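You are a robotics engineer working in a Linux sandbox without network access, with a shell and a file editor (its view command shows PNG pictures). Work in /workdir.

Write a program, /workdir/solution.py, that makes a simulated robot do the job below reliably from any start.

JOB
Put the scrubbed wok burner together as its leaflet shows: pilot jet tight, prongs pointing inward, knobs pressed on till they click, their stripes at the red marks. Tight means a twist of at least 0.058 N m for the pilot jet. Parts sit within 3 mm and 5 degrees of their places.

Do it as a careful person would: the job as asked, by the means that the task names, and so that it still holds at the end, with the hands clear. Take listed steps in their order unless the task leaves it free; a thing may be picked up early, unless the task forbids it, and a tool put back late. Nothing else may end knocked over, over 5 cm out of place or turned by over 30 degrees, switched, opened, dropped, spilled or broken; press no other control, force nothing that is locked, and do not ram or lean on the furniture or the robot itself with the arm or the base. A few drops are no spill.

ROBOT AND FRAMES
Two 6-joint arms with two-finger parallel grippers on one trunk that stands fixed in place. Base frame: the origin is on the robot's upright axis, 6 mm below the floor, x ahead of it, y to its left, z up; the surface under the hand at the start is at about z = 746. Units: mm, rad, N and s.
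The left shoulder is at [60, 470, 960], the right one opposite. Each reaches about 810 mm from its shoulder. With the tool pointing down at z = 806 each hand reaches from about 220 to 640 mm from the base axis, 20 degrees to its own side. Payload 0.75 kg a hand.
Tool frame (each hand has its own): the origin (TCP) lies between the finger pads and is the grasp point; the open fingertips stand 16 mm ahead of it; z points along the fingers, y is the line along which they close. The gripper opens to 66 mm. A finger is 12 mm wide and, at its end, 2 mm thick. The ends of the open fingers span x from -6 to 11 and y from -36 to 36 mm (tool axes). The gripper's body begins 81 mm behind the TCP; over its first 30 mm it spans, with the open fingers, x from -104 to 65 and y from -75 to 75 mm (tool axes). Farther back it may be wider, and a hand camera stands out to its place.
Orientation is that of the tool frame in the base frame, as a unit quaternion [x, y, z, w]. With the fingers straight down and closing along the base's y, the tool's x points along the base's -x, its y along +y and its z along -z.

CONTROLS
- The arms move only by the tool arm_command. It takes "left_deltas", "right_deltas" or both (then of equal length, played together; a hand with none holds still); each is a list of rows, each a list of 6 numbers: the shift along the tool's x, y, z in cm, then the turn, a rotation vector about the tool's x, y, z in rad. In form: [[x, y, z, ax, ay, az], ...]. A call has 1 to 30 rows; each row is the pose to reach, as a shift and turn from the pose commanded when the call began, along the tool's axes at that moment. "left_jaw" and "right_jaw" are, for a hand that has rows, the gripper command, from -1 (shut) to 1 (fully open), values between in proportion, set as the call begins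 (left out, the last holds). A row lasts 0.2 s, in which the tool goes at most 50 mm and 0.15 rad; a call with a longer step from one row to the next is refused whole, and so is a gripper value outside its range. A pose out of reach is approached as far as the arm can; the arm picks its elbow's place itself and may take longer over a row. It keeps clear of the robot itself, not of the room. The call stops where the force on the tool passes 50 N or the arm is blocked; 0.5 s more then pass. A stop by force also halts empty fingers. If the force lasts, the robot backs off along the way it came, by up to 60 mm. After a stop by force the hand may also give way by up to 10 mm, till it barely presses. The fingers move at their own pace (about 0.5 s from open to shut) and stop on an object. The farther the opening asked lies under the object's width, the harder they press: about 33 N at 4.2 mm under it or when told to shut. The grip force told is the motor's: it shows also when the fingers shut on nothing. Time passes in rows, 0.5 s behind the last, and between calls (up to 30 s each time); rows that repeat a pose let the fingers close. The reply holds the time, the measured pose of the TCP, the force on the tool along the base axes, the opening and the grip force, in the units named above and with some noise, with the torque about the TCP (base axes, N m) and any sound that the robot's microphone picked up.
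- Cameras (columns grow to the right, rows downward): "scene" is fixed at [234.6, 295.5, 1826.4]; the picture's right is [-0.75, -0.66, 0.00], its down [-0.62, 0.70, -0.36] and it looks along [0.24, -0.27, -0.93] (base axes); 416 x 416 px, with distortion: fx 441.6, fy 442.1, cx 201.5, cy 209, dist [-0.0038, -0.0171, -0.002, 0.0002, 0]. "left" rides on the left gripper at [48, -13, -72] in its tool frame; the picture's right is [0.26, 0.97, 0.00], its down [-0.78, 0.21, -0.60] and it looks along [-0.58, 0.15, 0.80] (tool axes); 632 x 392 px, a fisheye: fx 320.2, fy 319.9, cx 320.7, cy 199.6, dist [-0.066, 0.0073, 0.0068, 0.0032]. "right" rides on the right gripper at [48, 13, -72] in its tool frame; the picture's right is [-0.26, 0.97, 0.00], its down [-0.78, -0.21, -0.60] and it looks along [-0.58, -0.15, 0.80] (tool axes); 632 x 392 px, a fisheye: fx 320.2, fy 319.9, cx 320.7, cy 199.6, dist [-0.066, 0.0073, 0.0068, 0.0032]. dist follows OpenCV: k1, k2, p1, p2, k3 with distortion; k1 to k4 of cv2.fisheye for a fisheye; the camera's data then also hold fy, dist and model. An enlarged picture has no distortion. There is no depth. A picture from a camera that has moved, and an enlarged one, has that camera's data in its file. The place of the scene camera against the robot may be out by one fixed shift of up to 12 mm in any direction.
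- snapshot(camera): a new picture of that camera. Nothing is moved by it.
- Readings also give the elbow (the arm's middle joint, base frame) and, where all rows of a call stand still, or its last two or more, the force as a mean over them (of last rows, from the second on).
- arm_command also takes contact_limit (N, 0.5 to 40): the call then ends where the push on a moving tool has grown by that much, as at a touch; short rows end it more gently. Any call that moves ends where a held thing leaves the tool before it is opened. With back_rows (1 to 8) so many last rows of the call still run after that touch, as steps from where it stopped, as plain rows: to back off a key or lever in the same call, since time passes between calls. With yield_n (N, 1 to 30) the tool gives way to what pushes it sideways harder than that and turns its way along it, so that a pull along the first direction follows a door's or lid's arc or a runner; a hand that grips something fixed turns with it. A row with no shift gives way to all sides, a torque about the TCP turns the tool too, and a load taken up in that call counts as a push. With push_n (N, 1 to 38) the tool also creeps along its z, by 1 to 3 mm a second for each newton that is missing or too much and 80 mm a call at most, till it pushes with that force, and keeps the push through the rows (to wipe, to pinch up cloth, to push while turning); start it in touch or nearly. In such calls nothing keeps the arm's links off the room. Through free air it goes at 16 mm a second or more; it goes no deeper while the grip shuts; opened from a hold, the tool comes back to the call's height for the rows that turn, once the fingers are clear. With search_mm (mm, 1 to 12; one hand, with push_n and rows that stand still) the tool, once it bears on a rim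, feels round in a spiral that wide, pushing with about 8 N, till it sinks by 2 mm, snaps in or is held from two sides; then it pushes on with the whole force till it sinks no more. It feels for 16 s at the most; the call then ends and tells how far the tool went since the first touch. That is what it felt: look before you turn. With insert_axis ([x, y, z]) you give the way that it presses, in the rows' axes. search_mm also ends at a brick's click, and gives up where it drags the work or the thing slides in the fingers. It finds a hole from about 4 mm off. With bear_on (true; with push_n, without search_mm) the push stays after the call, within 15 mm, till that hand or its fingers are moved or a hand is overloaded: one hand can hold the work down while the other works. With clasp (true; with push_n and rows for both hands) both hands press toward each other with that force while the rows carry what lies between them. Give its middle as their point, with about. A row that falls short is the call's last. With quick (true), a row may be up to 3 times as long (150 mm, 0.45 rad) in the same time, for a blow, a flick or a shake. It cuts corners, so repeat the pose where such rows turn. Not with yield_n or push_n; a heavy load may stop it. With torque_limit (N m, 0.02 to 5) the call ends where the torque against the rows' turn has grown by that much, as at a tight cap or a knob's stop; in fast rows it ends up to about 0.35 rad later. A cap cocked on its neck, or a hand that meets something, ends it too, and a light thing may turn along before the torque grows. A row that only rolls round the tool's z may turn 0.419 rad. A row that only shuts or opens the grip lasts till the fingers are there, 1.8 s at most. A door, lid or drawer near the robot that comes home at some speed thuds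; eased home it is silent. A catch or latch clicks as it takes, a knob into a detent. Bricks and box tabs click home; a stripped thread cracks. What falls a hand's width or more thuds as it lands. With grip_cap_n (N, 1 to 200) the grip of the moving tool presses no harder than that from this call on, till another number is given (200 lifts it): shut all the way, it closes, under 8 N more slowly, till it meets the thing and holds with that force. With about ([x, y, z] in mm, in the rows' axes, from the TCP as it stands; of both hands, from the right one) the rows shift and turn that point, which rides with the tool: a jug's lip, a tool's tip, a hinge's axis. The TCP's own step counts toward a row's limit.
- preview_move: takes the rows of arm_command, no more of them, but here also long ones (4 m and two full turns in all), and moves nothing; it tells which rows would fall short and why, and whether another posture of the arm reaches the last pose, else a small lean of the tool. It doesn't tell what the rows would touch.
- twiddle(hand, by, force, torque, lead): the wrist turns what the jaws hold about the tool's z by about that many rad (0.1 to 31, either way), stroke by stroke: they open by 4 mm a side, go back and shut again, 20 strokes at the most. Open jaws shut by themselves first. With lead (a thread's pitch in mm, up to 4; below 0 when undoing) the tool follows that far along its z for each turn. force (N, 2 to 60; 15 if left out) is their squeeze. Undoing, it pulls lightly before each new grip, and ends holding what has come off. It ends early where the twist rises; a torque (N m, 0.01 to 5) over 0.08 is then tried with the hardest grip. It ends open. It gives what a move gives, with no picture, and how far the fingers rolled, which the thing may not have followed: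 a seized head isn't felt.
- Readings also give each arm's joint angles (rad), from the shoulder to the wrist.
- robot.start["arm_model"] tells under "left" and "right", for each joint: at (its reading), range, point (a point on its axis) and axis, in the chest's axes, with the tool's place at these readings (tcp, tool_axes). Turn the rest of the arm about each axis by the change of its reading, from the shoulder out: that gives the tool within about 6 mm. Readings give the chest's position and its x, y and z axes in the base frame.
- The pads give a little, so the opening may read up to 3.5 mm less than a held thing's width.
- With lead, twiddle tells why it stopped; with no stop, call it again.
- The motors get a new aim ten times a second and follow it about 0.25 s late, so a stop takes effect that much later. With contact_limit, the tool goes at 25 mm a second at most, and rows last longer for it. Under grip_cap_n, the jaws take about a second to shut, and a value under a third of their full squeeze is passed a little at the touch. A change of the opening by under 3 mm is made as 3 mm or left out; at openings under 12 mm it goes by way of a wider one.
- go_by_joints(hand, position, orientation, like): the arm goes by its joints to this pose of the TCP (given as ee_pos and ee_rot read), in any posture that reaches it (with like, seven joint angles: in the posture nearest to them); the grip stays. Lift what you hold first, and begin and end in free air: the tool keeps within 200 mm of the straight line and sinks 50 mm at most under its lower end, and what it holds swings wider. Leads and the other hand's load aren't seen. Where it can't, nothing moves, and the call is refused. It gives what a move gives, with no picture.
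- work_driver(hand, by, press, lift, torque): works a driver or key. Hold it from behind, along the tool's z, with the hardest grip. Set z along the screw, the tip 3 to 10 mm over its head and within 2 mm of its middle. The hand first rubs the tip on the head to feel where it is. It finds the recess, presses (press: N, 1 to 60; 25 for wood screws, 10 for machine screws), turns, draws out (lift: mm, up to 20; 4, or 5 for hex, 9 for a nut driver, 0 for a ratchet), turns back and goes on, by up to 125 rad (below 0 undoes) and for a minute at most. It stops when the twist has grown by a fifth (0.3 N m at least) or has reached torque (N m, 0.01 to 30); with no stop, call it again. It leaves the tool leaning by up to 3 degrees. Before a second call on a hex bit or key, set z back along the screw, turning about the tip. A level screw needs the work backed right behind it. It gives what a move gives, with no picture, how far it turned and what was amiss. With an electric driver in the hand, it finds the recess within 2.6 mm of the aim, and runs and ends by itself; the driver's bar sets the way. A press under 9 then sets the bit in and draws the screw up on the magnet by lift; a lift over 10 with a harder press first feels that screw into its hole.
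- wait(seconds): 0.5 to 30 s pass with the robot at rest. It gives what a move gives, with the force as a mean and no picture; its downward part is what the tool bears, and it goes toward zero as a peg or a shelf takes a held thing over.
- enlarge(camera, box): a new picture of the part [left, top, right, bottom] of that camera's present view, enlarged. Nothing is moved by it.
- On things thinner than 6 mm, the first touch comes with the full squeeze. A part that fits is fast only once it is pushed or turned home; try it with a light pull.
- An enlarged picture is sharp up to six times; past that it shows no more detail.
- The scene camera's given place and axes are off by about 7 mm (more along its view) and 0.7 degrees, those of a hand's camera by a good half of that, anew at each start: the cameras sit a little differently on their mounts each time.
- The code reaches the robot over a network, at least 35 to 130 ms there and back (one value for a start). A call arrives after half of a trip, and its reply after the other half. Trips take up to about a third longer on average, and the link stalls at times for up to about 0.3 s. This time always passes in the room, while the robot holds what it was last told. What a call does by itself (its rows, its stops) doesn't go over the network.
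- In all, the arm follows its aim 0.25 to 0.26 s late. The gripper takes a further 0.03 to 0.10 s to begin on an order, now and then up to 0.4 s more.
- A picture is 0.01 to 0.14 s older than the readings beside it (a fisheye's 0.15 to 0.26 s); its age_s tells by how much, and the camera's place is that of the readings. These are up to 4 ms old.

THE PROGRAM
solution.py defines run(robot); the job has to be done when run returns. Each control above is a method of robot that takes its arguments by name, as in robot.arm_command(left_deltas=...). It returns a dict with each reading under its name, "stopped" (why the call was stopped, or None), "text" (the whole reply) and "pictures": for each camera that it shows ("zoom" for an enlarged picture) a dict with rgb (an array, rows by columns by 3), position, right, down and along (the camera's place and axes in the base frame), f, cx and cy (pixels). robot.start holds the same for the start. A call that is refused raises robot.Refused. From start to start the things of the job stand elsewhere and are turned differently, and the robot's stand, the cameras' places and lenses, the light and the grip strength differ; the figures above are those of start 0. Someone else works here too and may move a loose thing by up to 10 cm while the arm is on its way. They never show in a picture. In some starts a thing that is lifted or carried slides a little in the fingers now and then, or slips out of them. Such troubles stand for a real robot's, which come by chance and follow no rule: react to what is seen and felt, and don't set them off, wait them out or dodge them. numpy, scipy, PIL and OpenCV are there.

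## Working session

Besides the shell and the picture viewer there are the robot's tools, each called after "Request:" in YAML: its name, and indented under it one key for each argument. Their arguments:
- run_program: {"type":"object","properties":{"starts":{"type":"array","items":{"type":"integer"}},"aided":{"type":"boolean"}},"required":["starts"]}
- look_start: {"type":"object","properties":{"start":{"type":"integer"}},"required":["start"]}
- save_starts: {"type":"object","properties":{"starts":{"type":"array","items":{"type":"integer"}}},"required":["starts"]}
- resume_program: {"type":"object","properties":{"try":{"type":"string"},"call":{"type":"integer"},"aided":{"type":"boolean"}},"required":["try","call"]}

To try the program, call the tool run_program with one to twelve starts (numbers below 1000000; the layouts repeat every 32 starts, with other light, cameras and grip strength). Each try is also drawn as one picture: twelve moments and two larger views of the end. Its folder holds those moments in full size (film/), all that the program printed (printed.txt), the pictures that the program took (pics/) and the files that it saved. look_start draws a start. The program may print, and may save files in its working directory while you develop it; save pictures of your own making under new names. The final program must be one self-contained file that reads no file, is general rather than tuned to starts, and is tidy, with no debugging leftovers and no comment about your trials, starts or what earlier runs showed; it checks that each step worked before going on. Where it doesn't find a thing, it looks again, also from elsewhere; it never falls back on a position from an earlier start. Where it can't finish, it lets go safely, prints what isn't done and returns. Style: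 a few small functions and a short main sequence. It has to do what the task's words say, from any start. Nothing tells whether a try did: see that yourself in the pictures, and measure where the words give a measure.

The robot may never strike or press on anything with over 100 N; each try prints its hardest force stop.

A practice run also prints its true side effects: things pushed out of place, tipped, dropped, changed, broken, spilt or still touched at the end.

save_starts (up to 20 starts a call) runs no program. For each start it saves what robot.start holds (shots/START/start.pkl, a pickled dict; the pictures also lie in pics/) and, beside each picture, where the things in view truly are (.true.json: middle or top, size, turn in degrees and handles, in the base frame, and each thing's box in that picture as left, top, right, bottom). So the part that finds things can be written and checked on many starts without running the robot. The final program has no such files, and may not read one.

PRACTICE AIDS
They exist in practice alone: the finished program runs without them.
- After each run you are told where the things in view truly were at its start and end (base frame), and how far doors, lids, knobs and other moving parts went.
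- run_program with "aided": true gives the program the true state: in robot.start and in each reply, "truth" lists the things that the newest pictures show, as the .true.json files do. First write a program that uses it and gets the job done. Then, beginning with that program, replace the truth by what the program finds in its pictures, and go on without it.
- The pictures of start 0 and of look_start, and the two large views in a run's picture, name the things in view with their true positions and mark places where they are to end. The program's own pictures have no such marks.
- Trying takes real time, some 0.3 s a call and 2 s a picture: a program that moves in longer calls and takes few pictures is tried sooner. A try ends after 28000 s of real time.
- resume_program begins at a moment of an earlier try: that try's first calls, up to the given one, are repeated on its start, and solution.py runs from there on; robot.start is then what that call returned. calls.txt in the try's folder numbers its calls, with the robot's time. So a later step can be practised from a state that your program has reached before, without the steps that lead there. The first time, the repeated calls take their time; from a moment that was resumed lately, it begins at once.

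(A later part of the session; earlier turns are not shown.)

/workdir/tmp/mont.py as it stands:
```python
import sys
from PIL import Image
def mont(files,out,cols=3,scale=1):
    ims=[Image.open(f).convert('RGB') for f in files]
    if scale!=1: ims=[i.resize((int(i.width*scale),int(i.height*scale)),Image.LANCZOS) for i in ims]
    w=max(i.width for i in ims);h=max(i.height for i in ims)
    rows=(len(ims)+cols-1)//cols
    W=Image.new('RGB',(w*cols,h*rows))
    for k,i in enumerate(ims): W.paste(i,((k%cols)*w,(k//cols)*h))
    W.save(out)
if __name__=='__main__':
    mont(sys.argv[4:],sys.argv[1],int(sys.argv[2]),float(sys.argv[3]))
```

Request:
run_program:
  starts: [384,390,391,392,393,394,395,396,411,412,413,415]

```text
start 384: the program ran to its end; ended at 1567 s after 1132 calls; force stops 0; side effects: none; picture: runs/065_start384/film.png
truly, at the start (base frame, mm): inner burner middle [555.0, -95.0, 778.0], turned -130.0 degrees; flame crown middle [686.0, -102.0, 769.0], turned 67.0 degrees; burner ring middle [756.0, -280.0, 774.0], turned 89.0 degrees; flame ring middle [587.0, -191.0, 766.0], turned -84.0 degrees; wind guard middle [638.0, 335.0, 781.0], turned -84.0 degrees; wok prong middle [440.0, 399.0, 799.0], turned -84.0 degrees; wok prong middle [446.0, 347.0, 799.0], turned -84.0 degrees; wok prong middle [451.0, 296.0, 799.0], turned -84.0 degrees; wok prong middle [457.0, 244.0, 799.0], turned -84.0 degrees; pilot jet middle [398.0, -81.0, 753.0], turned -167.0 degrees; gas knob middle [414.0, -138.0, 761.0], turned -106.0 degrees; gas knob middle [469.0, -302.0, 773.0], turned 139.0 degrees; wok burner body middle [586.0, 78.0, 789.0], turned -84.0 degrees; burner board middle [593.0, 79.0, 759.0], turned -84.0 degrees
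truly, at the end (base frame, mm): inner burner middle [584.0, 96.0, 823.0], turned 31.0 degrees; flame crown middle [584.0, 96.0, 846.0], turned -20.0 degrees; burner ring middle [583.0, 98.0, 819.0], turned 14.0 degrees; flame ring middle [582.0, 98.0, 837.0], turned -107.0 degrees; wind guard middle [582.0, 98.0, 826.0], turned -129.0 degrees; wok prong middle [533.0, 30.0, 844.0], turned -37.0 degrees; wok prong middle [651.0, 46.0, 844.0], turned 53.0 degrees; wok prong middle [517.0, 147.0, 844.0], turned -125.0 degrees; wok prong middle [634.0, 163.0, 844.0], turned 145.0 degrees; pilot jet middle [520.0, 88.0, 826.0], turned -161.0 degrees; gas knob middle [461.0, 29.0, 822.0], turned -81.0 degrees; gas knob middle [447.0, 128.0, 822.0], turned -82.0 degrees; staff t-shirt middle [485.0, 603.0, 789.0], its own corners (two of the hem, then the upper outer ends) [[392.0, 584.0, 750.0], [493.0, 623.0, 747.0], [419.0, 465.0, 757.0], [409.0, 655.0, 747.0]], the middle of its top edge [598.0, 582.0, 750.0], 12% lying open

start 390: the program ran to its end; ended at 1509 s after 1074 calls; force stops 0; side effects: none; picture: runs/065_start390/film.png
truly, at the start (base frame, mm): inner burner middle [556.0, -119.0, 778.0], turned -96.0 degrees; flame crown middle [682.0, -117.0, 770.0], turned -179.0 degrees; burner ring middle [685.0, -229.0, 775.0], turned -176.0 degrees; flame ring middle [554.0, -245.0, 766.0], turned -96.0 degrees; wind guard middle [673.0, 307.0, 781.0], turned 14.0 degrees; wok prong middle [533.0, 385.0, 799.0], turned -96.0 degrees; wok prong middle [528.0, 334.0, 799.0], turned -96.0 degrees; wok prong middle [523.0, 282.0, 799.0], turned -96.0 degrees; wok prong middle [517.0, 230.0, 799.0], turned -96.0 degrees; pilot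 jet middle [508.0, -141.0, 766.0], turned -174.0 degrees; gas knob middle [363.0, -172.0, 761.0], turned -169.0 degrees; gas knob middle [405.0, -240.0, 768.0], turned 141.0 degrees; wok burner body middle [609.0, 41.0, 790.0], turned -96.0 degrees; burner board middle [617.0, 40.0, 759.0], turned -96.0 degrees
truly, at the end (base frame, mm): inner burner middle [600.0, 45.0, 823.0], turned 154.0 degrees; flame crown middle [601.0, 44.0, 847.0], turned 148.0 degrees; burner ring middle [602.0, 46.0, 820.0], turned 132.0 degrees; flame ring middle [602.0, 46.0, 837.0], turned -72.0 degrees; wind guard middle [600.0, 46.0, 826.0], turned 47.0 degrees; wok prong middle [537.0, -8.0, 844.0], turned -50.0 degrees; wok prong middle [665.0, 99.0, 844.0], turned 130.0 degrees; wok prong middle [547.0, 109.0, 844.0], turned -142.0 degrees; wok prong middle [655.0, -18.0, 844.0], turned 38.0 degrees; pilot jet middle [537.0, 51.0, 826.0], turned -140.0 degrees; gas knob middle [475.0, 107.0, 822.0], turned -95.0 degrees; gas knob middle [466.0, 7.0, 822.0], turned -94.0 degrees; folded staff t-shirt middle [477.0, 849.0, 776.0], turned -94.0 degrees; folded staff t-shirt middle [471.0, 843.0, 756.0], turned -97.0 degrees

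start 391: the program ran to its end; ended at 1379 s after 981 calls; force stops 0; side effects: none; picture: runs/065_start391/film.png
truly, at the start (base frame, mm): inner burner middle [505.0, -157.0, 772.0], turned -102.0 degrees; flame crown middle [605.0, -143.0, 763.0], turned 130.0 degrees; burner ring middle [742.0, -242.0, 768.0], turned -165.0 degrees; flame ring middle [559.0, -254.0, 760.0], turned -85.0 degrees; wind guard middle [617.0, 294.0, 775.0], turned -85.0 degrees; wok prong middle [420.0, 361.0, 793.0], turned -85.0 degrees; wok prong middle [425.0, 309.0, 793.0], turned -85.0 degrees; wok prong middle [430.0, 258.0, 793.0], turned -85.0 degrees; wok prong middle [435.0, 206.0, 793.0], turned -85.0 degrees; pilot jet middle [392.0, -134.0, 747.0], turned 175.0 degrees; gas knob middle [429.0, -212.0, 767.0], turned -2.0 degrees; gas knob middle [403.0, -293.0, 755.0], turned -38.0 degrees; wok burner body middle [560.0, 38.0, 783.0], turned -85.0 degrees; burner board middle [568.0, 38.0, 753.0], turned -85.0 degrees
truly, at the end (base frame, mm): inner burner middle [555.0, 57.0, 817.0], turned 18.0 degrees; flame crown middle [555.0, 56.0, 840.0], turned -31.0 degrees; burner ring middle [556.0, 59.0, 813.0], turned 106.0 degrees; flame ring middle [556.0, 59.0, 831.0], turned -132.0 degrees; wind guard middle [555.0, 60.0, 820.0], turned -126.0 degrees; wok prong middle [504.0, -7.0, 838.0], turned -41.0 degrees; wok prong middle [490.0, 111.0, 838.0], turned -128.0 degrees; wok prong middle [621.0, 5.0, 838.0], turned 51.0 degrees; wok prong middle [608.0, 123.0, 838.0], turned 142.0 degrees; pilot jet middle [492.0, 52.0, 820.0], turned 101.0 degrees; gas knob middle [420.0, 94.0, 816.0], turned -84.0 degrees; gas knob middle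 [431.0, -5.0, 816.0], turned -83.0 degrees; staff t-shirt middle [468.0, 564.0, 783.0], its own corners (two of the hem, then the upper outer ends) [[375.0, 547.0, 744.0], [477.0, 584.0, 741.0], [400.0, 428.0, 751.0], [394.0, 617.0, 741.0]], the middle of its top edge [582.0, 542.0, 745.0], 12% lying open; folded staff t-shirt middle [279.0, 806.0, 769.0], turned -84.0 degrees; folded staff t-shirt middle [274.0, 799.0, 750.0], turned -86.0 degrees

start 392: the program ran to its end; ended at 1505 s after 1050 calls; force stops 0; side effects: none; picture: runs/065_start392/film.png
truly, at the start (base frame, mm): inner burner middle [520.0, -137.0, 763.0], turned 120.0 degrees; flame crown middle [696.0, -161.0, 755.0], turned 90.0 degrees; burner ring middle [745.0, -260.0, 760.0], turned -8.0 degrees; flame ring middle [593.0, -264.0, 751.0], turned -87.0 degrees; wind guard middle [661.0, 291.0, 766.0], turned 92.0 degrees; wok prong middle [480.0, 356.0, 784.0], turned -87.0 degrees; wok prong middle [482.0, 304.0, 784.0], turned -87.0 degrees; wok prong middle [485.0, 252.0, 784.0], turned -87.0 degrees; wok prong middle [487.0, 201.0, 784.0], turned -87.0 degrees; pilot jet middle [422.0, -56.0, 739.0], turned -133.0 degrees; gas knob middle [416.0, -246.0, 746.0], turned 22.0 degrees; gas knob middle [464.0, -306.0, 758.0], turned -74.0 degrees; wok burner body middle [606.0, 27.0, 775.0], turned -87.0 degrees; burner board middle [613.0, 27.0, 744.0], turned -87.0 degrees
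truly, at the end (base frame, mm): inner burner middle [596.0, 26.0, 808.0], turned -107.0 degrees; flame crown middle [596.0, 26.0, 832.0], turned 121.0 degrees; burner ring middle [597.0, 28.0, 805.0], turned 158.0 degrees; flame ring middle [596.0, 28.0, 822.0], turned -136.0 degrees; wind guard middle [597.0, 27.0, 811.0], turned 103.0 degrees; wok prong middle [541.0, -34.0, 829.0], turned -43.0 degrees; wok prong middle [653.0, 89.0, 829.0], turned 138.0 degrees; wok prong middle [535.0, 84.0, 829.0], turned -131.0 degrees; wok prong middle [658.0, -28.0, 829.0], turned 47.0 degrees; pilot jet middle [532.0, 24.0, 811.0], turned -158.0 degrees; gas knob middle [463.0, 71.0, 807.0], turned -88.0 degrees; gas knob middle [467.0, -29.0, 807.0], turned -85.0 degrees; folded staff t-shirt middle [357.0, 807.0, 760.0], turned -86.0 degrees; folded staff t-shirt middle [352.0, 800.0, 741.0], turned -89.0 degrees; staff t-shirt middle [536.0, 557.0, 775.0], its own corners (two of the hem, then the upper outer ends) [[443.0, 543.0, 736.0], [546.0, 576.0, 733.0], [462.0, 424.0, 743.0], [464.0, 613.0, 732.0]], the middle of its top edge [649.0, 530.0, 736.0], 12% lying open

start 393: the program ran to its end; ended at 1803 s after 1150 calls; force stops 0; side effects: none; picture: runs/065_start393/film.png
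truly, at the start (base frame, mm): inner burner middle [540.0, -154.0, 781.0], turned 16.0 degrees; flame crown middle [610.0, -137.0, 772.0], turned -164.0 degrees; burner ring middle [674.0, -284.0, 777.0], turned -97.0 degrees; flame ring middle [540.0, -268.0, 769.0], turned -97.0 degrees; wind guard middle [661.0, 243.0, 784.0], turned 169.0 degrees; wok prong middle [534.0, 363.0, 802.0], turned -97.0 degrees; wok prong middle [527.0, 311.0, 802.0], turned -97.0 degrees; wok prong middle [521.0, 259.0, 802.0], turned -97.0 degrees; wok prong middle [515.0, 208.0, 802.0], turned -97.0 degrees; pilot jet middle [394.0, -150.0, 756.0], turned -146.0 degrees; gas knob middle [397.0, -228.0, 771.0], turned 42.0 degrees; gas knob middle [379.0, -301.0, 764.0], turned -69.0 degrees; wok burner body middle [602.0, 17.0, 792.0], turned -97.0 degrees; burner board middle [610.0, 16.0, 762.0], turned -97.0 degrees
truly, at the end (base frame, mm): inner burner middle [594.0, 37.0, 826.0], turned -47.0 degrees; flame crown middle [594.0, 36.0, 849.0], turned 74.0 degrees; burner ring middle [595.0, 37.0, 822.0], turned 64.0 degrees; flame ring middle [596.0, 36.0, 840.0], turned -155.0 degrees; wind guard middle [594.0, 37.0, 829.0], turned 156.0 degrees; wok prong middle [530.0, -15.0, 847.0], turned -51.0 degrees; wok prong middle [660.0, 90.0, 847.0], turned 129.0 degrees; wok prong middle [541.0, 102.0, 847.0], turned -141.0 degrees; wok prong middle [647.0, -27.0, 847.0], turned 38.0 degrees; pilot jet middle [530.0, 44.0, 829.0], turned 113.0 degrees; gas knob middle [459.0, 1.0, 825.0], turned -94.0 degrees; gas knob middle [469.0, 101.0, 825.0], turned -97.0 degrees; folded staff t-shirt middle [489.0, 827.0, 778.0], turned -96.0 degrees; folded staff t-shirt middle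 [483.0, 822.0, 758.0], turned -98.0 degrees

start 394: the program ran to its end; ended at 1387 s after 1013 calls; force stops 0; side effects: none; picture: runs/065_start394/film.png
truly, at the start (base frame, mm): inner burner middle [480.0, -112.0, 764.0], turned -89.0 degrees; flame crown middle [540.0, -132.0, 756.0], turned 176.0 degrees; burner ring middle [690.0, -277.0, 760.0], turned 110.0 degrees; flame ring middle [501.0, -245.0, 752.0], turned 76.0 degrees; wind guard middle [653.0, 321.0, 767.0], turned -95.0 degrees; wok prong middle [472.0, 423.0, 785.0], turned -95.0 degrees; wok prong middle [467.0, 371.0, 785.0], turned -95.0 degrees; wok prong middle [463.0, 319.0, 785.0], turned -95.0 degrees; wok prong middle [458.0, 267.0, 785.0], turned -95.0 degrees; pilot jet middle [402.0, -109.0, 752.0], turned 165.0 degrees; gas knob middle [313.0, -151.0, 747.0], turned -75.0 degrees; gas knob middle [411.0, -187.0, 759.0], turned 91.0 degrees; wok burner body middle [552.0, 79.0, 776.0], turned -95.0 degrees; burner board middle [559.0, 79.0, 745.0], turned -95.0 degrees
truly, at the end (base frame, mm): inner burner middle [569.0, 77.0, 809.0], turned -49.0 degrees; flame crown middle [570.0, 76.0, 833.0], turned -56.0 degrees; burner ring middle [569.0, 79.0, 806.0], turned -44.0 degrees; flame ring middle [569.0, 79.0, 823.0], turned 150.0 degrees; wind guard middle [570.0, 78.0, 812.0], turned -163.0 degrees; wok prong middle [516.0, 143.0, 830.0], turned -141.0 degrees; wok prong middle [623.0, 14.0, 830.0], turned 40.0 degrees; wok prong middle [506.0, 25.0, 830.0], turned -50.0 degrees; wok prong middle [634.0, 131.0, 830.0], turned 130.0 degrees; pilot jet middle [505.0, 84.0, 812.0], turned -140.0 degrees; gas knob middle [434.0, 41.0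, 808.0], turned -96.0 degrees; gas knob middle [443.0, 140.0, 808.0], turned -96.0 degrees; staff t-shirt middle [556.0, 614.0, 776.0], its own corners (two of the hem, then the upper outer ends) [[461.0, 613.0, 737.0], [568.0, 632.0, 734.0], [464.0, 492.0, 744.0], [492.0, 679.0, 733.0]], the middle of its top edge [663.0, 571.0, 737.0], 12% lying open; folded staff t-shirt middle [412.0, 886.0, 762.0], turned -94.0 degrees; folded staff t-shirt middle [406.0, 880.0, 742.0], turned -96.0 degrees

start 395: the program ran to its end; ended at 1172 s after 853 calls; force stops 0; side effects: none; picture: runs/065_start395/film.png
truly, at the start (base frame, mm): inner burner middle [495.0, -215.0, 775.0], turned -94.0 degrees; flame crown middle [631.0, -255.0, 766.0], turned -71.0 degrees; burner ring middle [666.0, -399.0, 771.0], turned -23.0 degrees; flame ring middle [510.0, -428.0, 761.0], turned -13.0 degrees; wind guard middle [591.0, 196.0, 778.0], turned 169.0 degrees; wok prong middle [459.0, 289.0, 796.0], turned -94.0 degrees; wok prong middle [455.0, 237.0, 796.0], turned -94.0 degrees; wok prong middle [451.0, 185.0, 796.0], turned -94.0 degrees; wok prong middle [448.0, 133.0, 796.0], turned -94.0 degrees; pilot jet middle [379.0, -174.0, 762.0], turned -170.0 degrees; gas knob middle [375.0, -223.0, 770.0], turned -29.0 degrees; gas knob middle [442.0, -311.0, 770.0], turned -94.0 degrees; wok burner body middle [544.0, -54.0, 786.0], turned -94.0 degrees; burner board middle [552.0, -54.0, 756.0], turned -94.0 degrees
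truly, at the end (base frame, mm): inner burner middle [550.0, -39.0, 820.0], turned 4.0 degrees; flame crown middle [550.0, -38.0, 843.0], turned -88.0 degrees; burner ring middle [550.0, -41.0, 816.0], turned 62.0 degrees; flame ring middle [551.0, -41.0, 834.0], turned -176.0 degrees; wind guard middle [550.0, -41.0, 823.0], turned -167.0 degrees; wok prong middle [487.0, -93.0, 841.0], turned -50.0 degrees; wok prong middle [614.0, 14.0, 841.0], turned 130.0 degrees; wok prong middle [496.0, 23.0, 841.0], turned -140.0 degrees; wok prong middle [604.0, -104.0, 841.0], turned 40.0 degrees; pilot jet middle [486.0, -34.0, 823.0], turned -161.0 degrees; gas knob middle [415.0, -78.0, 819.0], turned -94.0 degrees; gas knob middle [423.0, 21.0, 819.0], turned -95.0 degrees; staff t-shirt middle [539.0, 481.0, 786.0], its own corners (two of the hem, then the upper outer ends) [[445.0, 479.0, 747.0], [551.0, 499.0, 744.0], [450.0, 358.0, 754.0], [474.0, 545.0, 744.0]], the middle of its top edge [648.0, 440.0, 747.0], 12% lying open

start 396: the program ran to its end; ended at 1501 s after 1050 calls; force stops 0; side effects: none; picture: runs/065_start396/film.png
truly, at the start (base frame, mm): inner burner middle [490.0, -103.0, 774.0], turned -93.0 degrees; flame crown middle [568.0, -124.0, 765.0], turned 97.0 degrees; burner ring middle [646.0, -270.0, 770.0], turned -139.0 degrees; flame ring middle [494.0, -228.0, 762.0], turned -93.0 degrees; wind guard middle [626.0, 306.0, 777.0], turned -93.0 degrees; wok prong middle [440.0, 400.0, 795.0], turned -93.0 degrees; wok prong middle [438.0, 348.0, 795.0], turned -93.0 degrees; wok prong middle [435.0, 296.0, 795.0], turned -93.0 degrees; wok prong middle [433.0, 244.0, 795.0], turned -93.0 degrees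; pilot jet middle [351.0, -38.0, 749.0], turned -169.0 degrees; gas knob middle [397.0, -169.0, 769.0], turned -93.0 degrees; gas knob middle [388.0, -290.0, 769.0], turned -132.0 degrees; wok burner body middle [535.0, 60.0, 785.0], turned -93.0 degrees; burner board middle [542.0, 60.0, 755.0], turned -93.0 degrees
truly, at the end (base frame, mm): inner burner middle [552.0, 59.0, 819.0], turned 90.0 degrees; flame crown middle [553.0, 58.0, 842.0], turned -37.0 degrees; burner ring middle [551.0, 59.0, 815.0], turned 66.0 degrees; flame ring middle [551.0, 59.0, 833.0], turned -159.0 degrees; wind guard middle [551.0, 60.0, 822.0], turned -90.0 degrees; wok prong middle [495.0, 121.0, 840.0], turned -140.0 degrees; wok prong middle [609.0, -3.0, 840.0], turned 42.0 degrees; wok prong middle [491.0, 3.0, 840.0], turned -48.0 degrees; wok prong middle [615.0, 116.0, 840.0], turned 132.0 degrees; pilot jet middle [488.0, 63.0, 822.0], turned -132.0 degrees; gas knob middle [424.0, 116.0, 818.0], turned -93.0 degrees; gas knob middle [419.0, 16.0, 818.0], turned -92.0 degrees; staff t-shirt middle [515.0, 594.0, 786.0], its own corners (two of the hem, then the upper outer ends) [[421.0, 589.0, 746.0], [527.0, 613.0, 744.0], [429.0, 468.0, 754.0], [449.0, 657.0, 743.0]], the middle of its top edge [625.0, 556.0, 747.0], 12% lying open

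start 411: the program ran to its end; ended at 510 s after 351 calls; force stops 0; side effects: none; picture: runs/065_start411/film.png
truly, at the start (base frame, mm): inner burner middle [583.0, -271.0, 764.0], turned -93.0 degrees; flame crown middle [724.0, -293.0, 756.0], turned 63.0 degrees; burner ring middle [772.0, -422.0, 761.0], turned 86.0 degrees; flame ring middle [597.0, -363.0, 752.0], turned -4.0 degrees; wind guard middle [682.0, 146.0, 767.0], turned 74.0 degrees; wok prong middle [538.0, 233.0, 785.0], turned -93.0 degrees; wok prong middle [535.0, 181.0, 785.0], turned -93.0 degrees; wok prong middle [532.0, 129.0, 785.0], turned -93.0 degrees; wok prong middle [530.0, 77.0, 785.0], turned -93.0 degrees; pilot jet middle [443.0, -301.0, 740.0], turned -65.0 degrees; gas knob middle [489.0, -377.0, 759.0], turned 69.0 degrees; gas knob middle [416.0, -392.0, 747.0], turned -101.0 degrees; wok burner body middle [630.0, -108.0, 776.0], turned -93.0 degrees; burner board middle [637.0, -108.0, 745.0], turned -93.0 degrees
truly, at the end (base frame, mm): inner burner middle [558.0, -272.0, 764.0], turned -94.0 degrees; flame crown middle [698.0, -298.0, 756.0], turned 62.0 degrees; burner ring middle [744.0, -428.0, 761.0], turned 85.0 degrees; flame ring middle [570.0, -365.0, 752.0], turned -5.0 degrees; wind guard middle [666.0, 142.0, 767.0], turned 73.0 degrees; wok prong middle [524.0, 232.0, 785.0], turned -94.0 degrees; wok prong middle [520.0, 180.0, 785.0], turned -94.0 degrees; wok prong middle [516.0, 128.0, 785.0], turned -94.0 degrees; wok prong middle [512.0, 77.0, 785.0], turned -94.0 degrees; pilot jet middle [422.0, -303.0, 739.0], turned 180.0 degrees; gas knob middle [462.0, -376.0, 759.0], turned 68.0 degrees; gas knob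 middle [404.0, -391.0, 747.0], turned -107.0 degrees
Stopped because the pilot jet cannot be put in. Not in place: wok prong, wok prong, wok prong, wok prong, wind guard, flame ring, burner ring, gas knob, gas knob, flame crown, inner burner, pilot jet

start 412: the program ran to its end; ended at 1672 s after 1155 calls; force stops 0; side effects: none; picture: runs/065_start412/film.png
truly, at the start (base frame, mm): inner burner middle [521.0, -108.0, 766.0], turned -6.0 degrees; flame crown middle [690.0, -119.0, 757.0], turned 120.0 degrees; burner ring middle [736.0, -255.0, 762.0], turned -153.0 degrees; flame ring middle [570.0, -293.0, 754.0], turned 145.0 degrees; wind guard middle [649.0, 306.0, 769.0], turned -87.0 degrees; wok prong middle [456.0, 381.0, 787.0], turned -87.0 degrees; wok prong middle [458.0, 330.0, 787.0], turned -87.0 degrees; wok prong middle [461.0, 278.0, 787.0], turned -87.0 degrees; wok prong middle [463.0, 226.0, 787.0], turned -87.0 degrees; pilot jet middle [398.0, -19.0, 741.0], turned 177.0 degrees; gas knob middle [446.0, -151.0, 761.0], turned 143.0 degrees; gas knob middle [400.0, -267.0, 749.0], turned -44.0 degrees; wok burner body middle [582.0, 52.0, 777.0], turned -87.0 degrees; burner board middle [589.0, 52.0, 747.0], turned -87.0 degrees
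truly, at the end (base frame, mm): inner burner middle [576.0, 71.0, 811.0], turned -90.0 degrees; flame crown middle [576.0, 70.0, 834.0], turned 64.0 degrees; burner ring middle [577.0, 73.0, 807.0], turned 179.0 degrees; flame ring middle [577.0, 72.0, 825.0], turned -127.0 degrees; wind guard middle [576.0, 72.0, 814.0], turned -123.0 degrees; wok prong middle [513.0, 126.0, 832.0], turned -132.0 degrees; wok prong middle [639.0, 17.0, 832.0], turned 49.0 degrees; wok prong middle [522.0, 8.0, 832.0], turned -42.0 degrees; wok prong middle [632.0, 135.0, 832.0], turned 139.0 degrees; pilot jet middle [512.0, 67.0, 814.0], turned 96.0 degrees; gas knob middle [449.0, 13.0, 810.0], turned -85.0 degrees; gas knob middle [442.0, 113.0, 810.0], turned -87.0 degrees; folded staff t-shirt middle [333.0, 832.0, 763.0], turned -86.0 degrees; staff t-shirt middle [513.0, 582.0, 777.0], its own corners (two of the hem, then the upper outer ends) [[419.0, 569.0, 738.0], [522.0, 602.0, 735.0], [439.0, 449.0, 745.0], [440.0, 638.0, 735.0]], the middle of its top edge [625.0, 555.0, 739.0], 12% lying open; folded staff t-shirt middle [328.0, 826.0, 744.0], turned -89.0 degrees

start 413: the program ran to its end; ended at 1485 s after 1065 calls; force stops 0; side effects: none; picture: runs/065_start413/film.png
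truly, at the start (base frame, mm): inner burner middle [533.0, -39.0, 763.0], turned -84.0 degrees; flame crown middle [608.0, -66.0, 755.0], turned -143.0 degrees; burner ring middle [746.0, -208.0, 758.0], turned 174.0 degrees; flame ring middle [588.0, -197.0, 751.0], turned -155.0 degrees; wind guard middle [561.0, 424.0, 766.0], turned -173.0 degrees; wok prong middle [407.0, 450.0, 784.0], turned -84.0 degrees; wok prong middle [412.0, 399.0, 784.0], turned -84.0 degrees; wok prong middle [418.0, 347.0, 784.0], turned -84.0 degrees; wok prong middle [424.0, 295.0, 784.0], turned -84.0 degrees; pilot jet middle [342.0, 11.0, 739.0], turned -42.0 degrees; gas knob middle [394.0, -112.0, 746.0], turned 98.0 degrees; gas knob middle [371.0, -174.0, 746.0], turned -17.0 degrees; wok burner body middle [552.0, 129.0, 775.0], turned -84.0 degrees; burner board middle [560.0, 130.0, 744.0], turned -84.0 degrees
truly, at the end (base frame, mm): inner burner middle [569.0, 130.0, 808.0], turned 14.0 degrees; flame crown middle [569.0, 129.0, 832.0], turned 136.0 degrees; burner ring middle [570.0, 132.0, 805.0], turned 146.0 degrees; flame ring middle [570.0, 132.0, 822.0], turned 139.0 degrees; wind guard middle [570.0, 131.0, 811.0], turned -176.0 degrees; wok prong middle [505.0, 183.0, 829.0], turned -129.0 degrees; wok prong middle [518.0, 66.0, 829.0], turned -39.0 degrees; wok prong middle [636.0, 79.0, 829.0], turned 51.0 degrees; wok prong middle [623.0, 196.0, 829.0], turned 141.0 degrees; pilot jet middle [506.0, 124.0, 811.0], turned -104.0 degrees; gas knob middle [434.0, 167.0, 807.0], turned -84.0 degrees; gas knob middle [445.0, 67.0, 807.0], turned -84.0 degrees; staff t-shirt middle [451.0, 654.0, 775.0], its own corners (two of the hem, then the upper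 outer ends) [[358.0, 635.0, 736.0], [460.0, 674.0, 733.0], [385.0, 516.0, 743.0], [376.0, 706.0, 732.0]], the middle of its top edge [565.0, 633.0, 736.0], 12% lying open

start 415: the program ran to its end; ended at 1456 s after 1089 calls; force stops 0; side effects: none; picture: runs/065_start415/film.png
truly, at the start (base frame, mm): inner burner middle [518.0, -234.0, 762.0], turned -143.0 degrees; flame crown middle [731.0, -220.0, 753.0], turned -158.0 degrees; burner ring middle [730.0, -415.0, 758.0], turned 94.0 degrees; flame ring middle [590.0, -338.0, 750.0], turned 4.0 degrees; wind guard middle [629.0, 162.0, 765.0], turned 79.0 degrees; wok prong middle [465.0, 253.0, 783.0], turned -87.0 degrees; wok prong middle [467.0, 201.0, 783.0], turned -87.0 degrees; wok prong middle [470.0, 149.0, 783.0], turned -87.0 degrees; wok prong middle [472.0, 98.0, 783.0], turned -87.0 degrees; pilot jet middle [452.0, -237.0, 749.0], turned -14.0 degrees; gas knob middle [390.0, -308.0, 745.0], turned -171.0 degrees; gas knob middle [401.0, -367.0, 745.0], turned 121.0 degrees; wok burner body middle [591.0, -76.0, 773.0], turned -87.0 degrees; burner board middle [599.0, -75.0, 743.0], turned -87.0 degrees
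truly, at the end (base frame, mm): inner burner middle [581.0, -73.0, 807.0], turned 78.0 degrees; flame crown middle [581.0, -72.0, 830.0], turned -119.0 degrees; burner ring middle [581.0, -73.0, 803.0], turned 97.0 degrees; flame ring middle [581.0, -74.0, 821.0], turned 128.0 degrees; wind guard middle [582.0, -73.0, 810.0], turned -68.0 degrees; wok prong middle [642.0, -130.0, 828.0], turned 48.0 degrees; wok prong middle [637.0, -11.0, 828.0], turned 138.0 degrees; wok prong middle [525.0, -135.0, 828.0], turned -43.0 degrees; wok prong middle [519.0, -17.0, 828.0], turned -132.0 degrees; pilot jet middle [517.0, -76.0, 810.0], turned 125.0 degrees; gas knob middle [452.0, -129.0, 806.0], turned -87.0 degrees; gas knob middle [448.0, -29.0, 806.0], turned -87.0 degrees; folded staff t-shirt middle [341.0, 703.0, 759.0], turned -86.0 degrees; folded staff t-shirt middle [336.0, 697.0, 740.0], turned -89.0 degrees; staff t-shirt middle [521.0, 454.0, 774.0], its own corners (two of the hem, then the upper outer ends) [[427.0, 440.0, 734.0], [531.0, 473.0, 732.0], [447.0, 321.0, 742.0], [449.0, 510.0, 731.0]], the middle of its top edge [633.0, 427.0, 735.0], 12% lying open
```

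View /workdir/runs/065_start411/film.png

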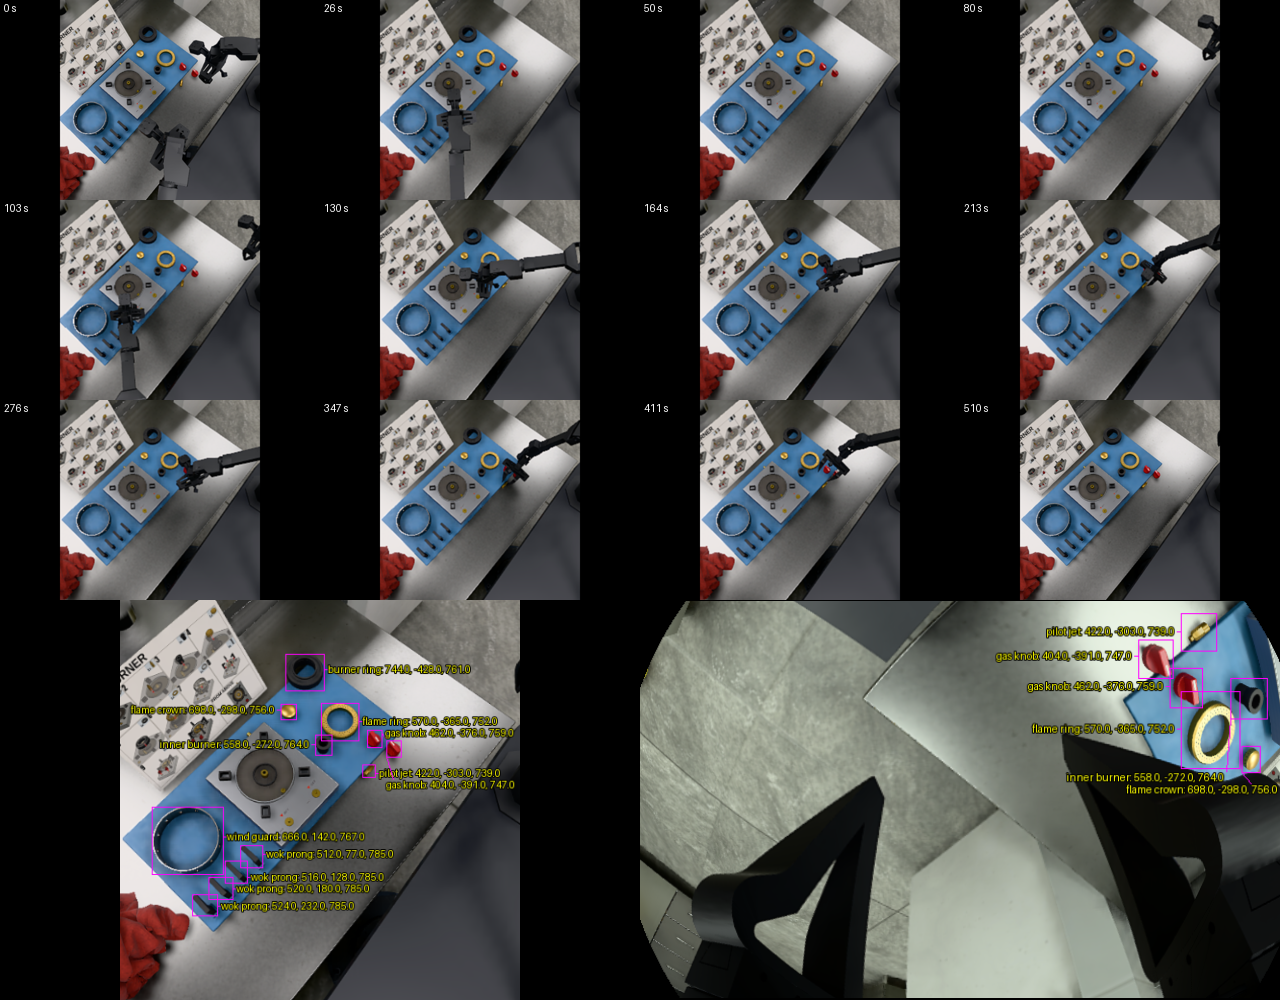

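```bash
cd /workdir; for d in runs/065_*; do echo $d $(grep -c go_by $d/calls.txt); done; awk '{printf "%s:%s ", $1, substr($4,1,3)}' runs/065_start411/calls.txt | sed 's/[0-9]*:arm /./g' | fold -w 200; echo; ls runs/065_start411/pics | grep png | tr '\n' ' ' | cut -c1-2500
```

```text
runs/065_start384 2
runs/065_start390 2
runs/065_start391 2
runs/065_start392 2
runs/065_start393 6
runs/065_start394 2
runs/065_start395 4
runs/065_start396 2
runs/065_start411 2
runs/065_start412 2
runs/065_start413 2
runs/065_start415 2
1:go_ .3:go_ .5:enl 6:enl 7:enl 8:enl 9:enl 10:enl 11:enl 12:enl 13:enl 14:enl 15:enl 16:enl 17:enl 18:enl 19:enl 20:enl 21:enl ..24:sna 25:enl .27:sna 28:enl .30:sna 31:enl .33:sna 34:enl .36:sna 37:
enl ...41:sna 42:enl .44:sna 45:enl .47:sna 48:enl .50:sna 51:enl .53:sna 54:enl ......................77:sna ...................97:sna ..100:enl ..103:sna ..............118:enl ..121:sna ............
.135:enl ..138:sna ..............153:enl ..156:sna .............170:enl ..173:sna ..............188:enl ..191:sna .............205:enl ..208:sna ..............223:enl ..226:sna ..............241:enl .
.244:sna .............258:enl ..261:sna .............275:enl ..278:sna .............292:enl ..295:sna .............309:enl ..312:sna ..............327:enl ..330:sna .....................
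000_left.png 000_right.png 000_scene.png 006_zoom.png 007_zoom.png 009_zoom.png 010_zoom.png 011_zoom.png 012_zoom.png 013_zoom.png 014_zoom.png 015_zoom.png 016_zoom.png 017_zoom.png 018_zoom.png 019_zoom.png 020_zoom.png 021_zoom.png 023_zoom.png 024_zoom.png 028_left.png 029_zoom.png 031_left.png 032_zoom.png 035_left.png 036_zoom.png 038_left.png 039_zoom.png 042_left.png 043_zoom.png 049_right.png 050_zoom.png 052_right.png 053_zoom.png 056_right.png 057_zoom.png 059_right.png 060_zoom.png 063_right.png 064_zoom.png 092_left.png 116_right.png 119_zoom.png 123_right.png 140_zoom.png 144_right.png 159_zoom.png 163_right.png 179_zoom.png 183_right.png 198_zoom.png 202_right.png 218_zoom.png 221_right.png 236_zoom.png 240_right.png 256_zoom.png 259_right.png 275_zoom.png 278_right.png 293_zoom.png 297_right.png 311_zoom.png 315_right.png 329_zoom.png 333_right.png 347_zoom.png 351_right.png 366_zoom.png 370_right.png 
```

```bash
cd /workdir/runs/065_start411/pics && python3 /workdir/tmp/mont.py /workdir/tmp/m.png 3 0.8 119_zoom.png 123_right.png 140_zoom.png 144_right.png 183_right.png 221_right.png 278_right.png 333_right.png 370_right.png; cd /workdir; cat src/4kin.py; cat dev/util.py
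```

```text
# ---------------------------------------------------------------- the arms' geometry

UPPER_ARM, FOREARM, HAND, CROOK = 305.85, 300., 199.75, .196
EASE, STRENGTH = 8.5, 10.7  # moments (N m) that a shoulder raises with ease, and at most
LOWEST, HIGHEST = np.array([-2, -.9, .26, -2.95, .2, -2.95]), np.array([2, 1.2 + CROOK, 2.3, 2.95, 2.12, 2.95])


def forward(q):
    """The tool's pose, seen from the shoulder, for the joint angles q."""
    a, b, c, d, e, f = np.moveaxis(np.asarray(q), -1, 0)
    return (turn("z", a) @ turn("y", b) @ shift(z=UPPER_ARM) @ turn("y", c) @ shift(z=FOREARM)
            @ turn("z", d) @ turn("y", e) @ turn("z", f) @ shift(z=HAND))


def backward(T, bend=.2):
    """The joint angles for tool poses seen from the shoulder; where they are out of reach the elbow keeps the least bend."""
    w = T[..., :3, 3] - HAND * T[..., :3, 2]
    waist = np.arctan2(w[..., 1], w[..., 0])
    elbow = np.arccos(np.clip(((w * w).sum(-1) - UPPER_ARM ** 2 - FOREARM ** 2) / (2 * UPPER_ARM * FOREARM), -1, np.cos(bend)))
    shoulder = np.arctan2(norm(w[..., :2], axis=-1), w[..., 2]) - np.arctan2(FOREARM * np.sin(elbow), UPPER_ARM + FOREARM * np.cos(elbow))
    M = turn("y", -shoulder - elbow) @ turn("z", -waist) @ T
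    return np.stack([waist, shoulder, elbow, np.arctan2(M[..., 1, 2], M[..., 0, 2]), np.arccos(np.clip(M[..., 2, 2], -1, 1)),
                     np.arctan2(M[..., 2, 1], -M[..., 2, 0])], -1)


def sweep(a, b):
    """The length (mm) of an even move between two postures, at its fastest; a radian of the tool's turn counts as 320."""
    T = forward(np.linspace(a, b, 9))
    steps = 8 * twist_of(inv(T[:-1]) @ T[1:]).reshape(8, 2, 3)
    return max((norm(steps, axis=2) * [1, 320]).max(), 200 * abs(b - a).max())


def moment(q, weight=0):
    """The moment (N m) about the shoulder of the arm and of a weight (N) in its hand."""
    b, c = q[..., 1], q[..., 2]
    return (15.8 * UPPER_ARM * np.sin(b) + 7.5 * FOREARM * np.sin(b + c) + (4 + weight) * norm(forward(q)[..., :2, 3], axis=-1)) / 1000


def overloaded(q, weight, limit=STRENGTH):
    """Whether a weight is held so far out that the shoulder can still lower it, but no longer raise it."""
    return moment(q, weight) > limit


def strain(q):
    """How awkward postures are: infinite past the joints' limits, and growing toward them."""
    slack = np.minimum(q - LOWEST, HIGHEST - q)
    cost = (np.maximum(1 - slack / [.1, .12, .4, .2, .2, .2], 0) ** 2) @ [1, 3, 6, 2, 2, 2] + 6 * np.maximum(.8 - q[..., 4], 0) ** 2
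    return np.where(slack.min(-1) > 0, cost, np.inf)


import sys,pickle,glob,time
sys.path.insert(0,'/tmp');sys.path.insert(1,'/workdir/dev')
from core import *
from ld import mont
np.set_printoptions(suppress=True,linewidth=200,precision=2)
def draw(pic,outl,scale=1,gamma=.7):
    I=(255*(pic.rgb/255.)**gamma).astype('u1')
    if scale!=1: I=cv2.resize(I,None,fx=scale,fy=scale,interpolation=cv2.INTER_CUBIC)
    for o in outl:
        if not len(o.points): continue
        pl,st=o.peaks(o.points,3);now=pic.project(o.points)
        good=(st*np.exp(-(pl-(now*o.normal).sum(1)[:,None])**2/4.5)).max(1)
        for p,g in zip(now,good): cv2.circle(I,tuple(int(v) for v in ((p+.5)*scale-.5)*16),12,(0,255,0) if g>.4 else (255,0,255),-1,cv2.LINE_AA,4)
    return I
import json
def world(s):
    t=[t for t in json.load(open(f'/workdir/shots/{s}/pics/000_scene.true.json'))['things'] if 'body' in t['name']][0]
    return inv(shift(*t['centre'][:2],t['foot_top_z'][0]+45)@turn('z',(t['yaw']+90)*DEG)@shift(17.5))
def tload(run,n):
    d=pickle.load(open(sorted(glob.glob(('/workdir/runs/%s*'%run).replace('/*','')))[0]+'/t%04d.pkl'%n,'rb'))
    P=d['pose'];data=dict(rgb=cv2.imdecode(d['png'],1),position=P[:3,3],right=P[:3,0],down=P[:3,1],along=P[:3,2],f=d['focus'][0],fy=d['focus'][1],cx=d['centre'][0]+.5,cy=d['centre'][1]+.5)
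    if d['fisheye'] is not None: data.update(model='fisheye',dist=d['fisheye'])
    p=Picture(data);sh=[s for o in d['op'] for s in (fingertips(round(o)),knuckles(round(o)),PALM)];p.masks=list(zip(sh,d['masks']));return p,d
def crop(p,shape,T,scale,gamma=.5,dots=True,pad=15):
    o=Outline(p,[(shape,T)]);I=draw(p,[o] if dots else [],scale,gamma);px=p.project(apply(T,shape.quads.reshape(-1,3)))
    a,b=np.maximum(px.min(0)-pad,0).astype(int)*scale,(px.max(0)+pad).astype(int)*scale;return I[a[1]:b[1],a[0]:b[0]]
def sheet(L,fn,cols):
    H=max(i.shape[0] for i in L);W=max(i.shape[1] for i in L);L=[np.pad(i,((0,H-i.shape[0]),(0,W-i.shape[1]),(0,0))) for i in L]
    while len(L)%cols: L.append(L[0]*0)
    cv2.imwrite(fn,np.vstack([np.hstack(L[i:i+cols]) for i in range(0,len(L),cols)])[...,::-1])
import re
KINDS={k.name:k for k in (JET,INNER,CROWN,RING,FLAME,GUARD,PRONG,KNOB)}
def tracks(runs,kind,lo=.5):
    """(run,n,picture,d,true middle,true tilt)"""
    for run in runs:
        for l in open(sorted(glob.glob('/workdir/runs/%s*'%run))[0]+'/log.txt'):
            m=re.match(r'\[(\d+)\] +track %s (\S+) .*truth\[(.*)\] t(\d+)'%kind.name,l)
            if m and float(m[2])>lo:
                off=np.array(m[3].split(),float)
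                if norm(off)<9:
                    p,d=tload(run,int(m[1]));d['others']=[(BODY,ORIGIN),*SURROUNDINGS,*[(KINDS[k].shape,T) for k,T in d['others']]]
                    yield run,int(m[1]),p,d,apply(d['result'][1],kind.shape.middle)+off,int(m[4])
def sload(run,n):
    d=pickle.load(open('/workdir/runs/%s/s%04d.pkl'%(run,n),'rb'))
    P=d['pose'];data=dict(rgb=cv2.imdecode(d['png'],1),position=P[:3,3],right=P[:3,0],down=P[:3,1],along=P[:3,2],f=d['focus'][0],fy=d['focus'][1],cx=d['centre'][0]+.5,cy=d['centre'][1]+.5)
    if d['fisheye'] is not None: data.update(model='fisheye',dist=d['fisheye'])
    p=Picture(data);sh=[s for o in d['op'] for s in (fingertips(round(o)),knuckles(round(o)),PALM)];p.masks=list(zip(sh,d['masks']))
    d['true']=[(apply(d['truth']['W'],t['centre']),t['tilt']) for t in d['truth']['t'] if t['name']==d['kind']]
    d['back']=[(BODY,ORIGIN),*SURROUNDINGS,*[(KINDS[k].shape,T) for k,T in d['others']]];return p,d
```

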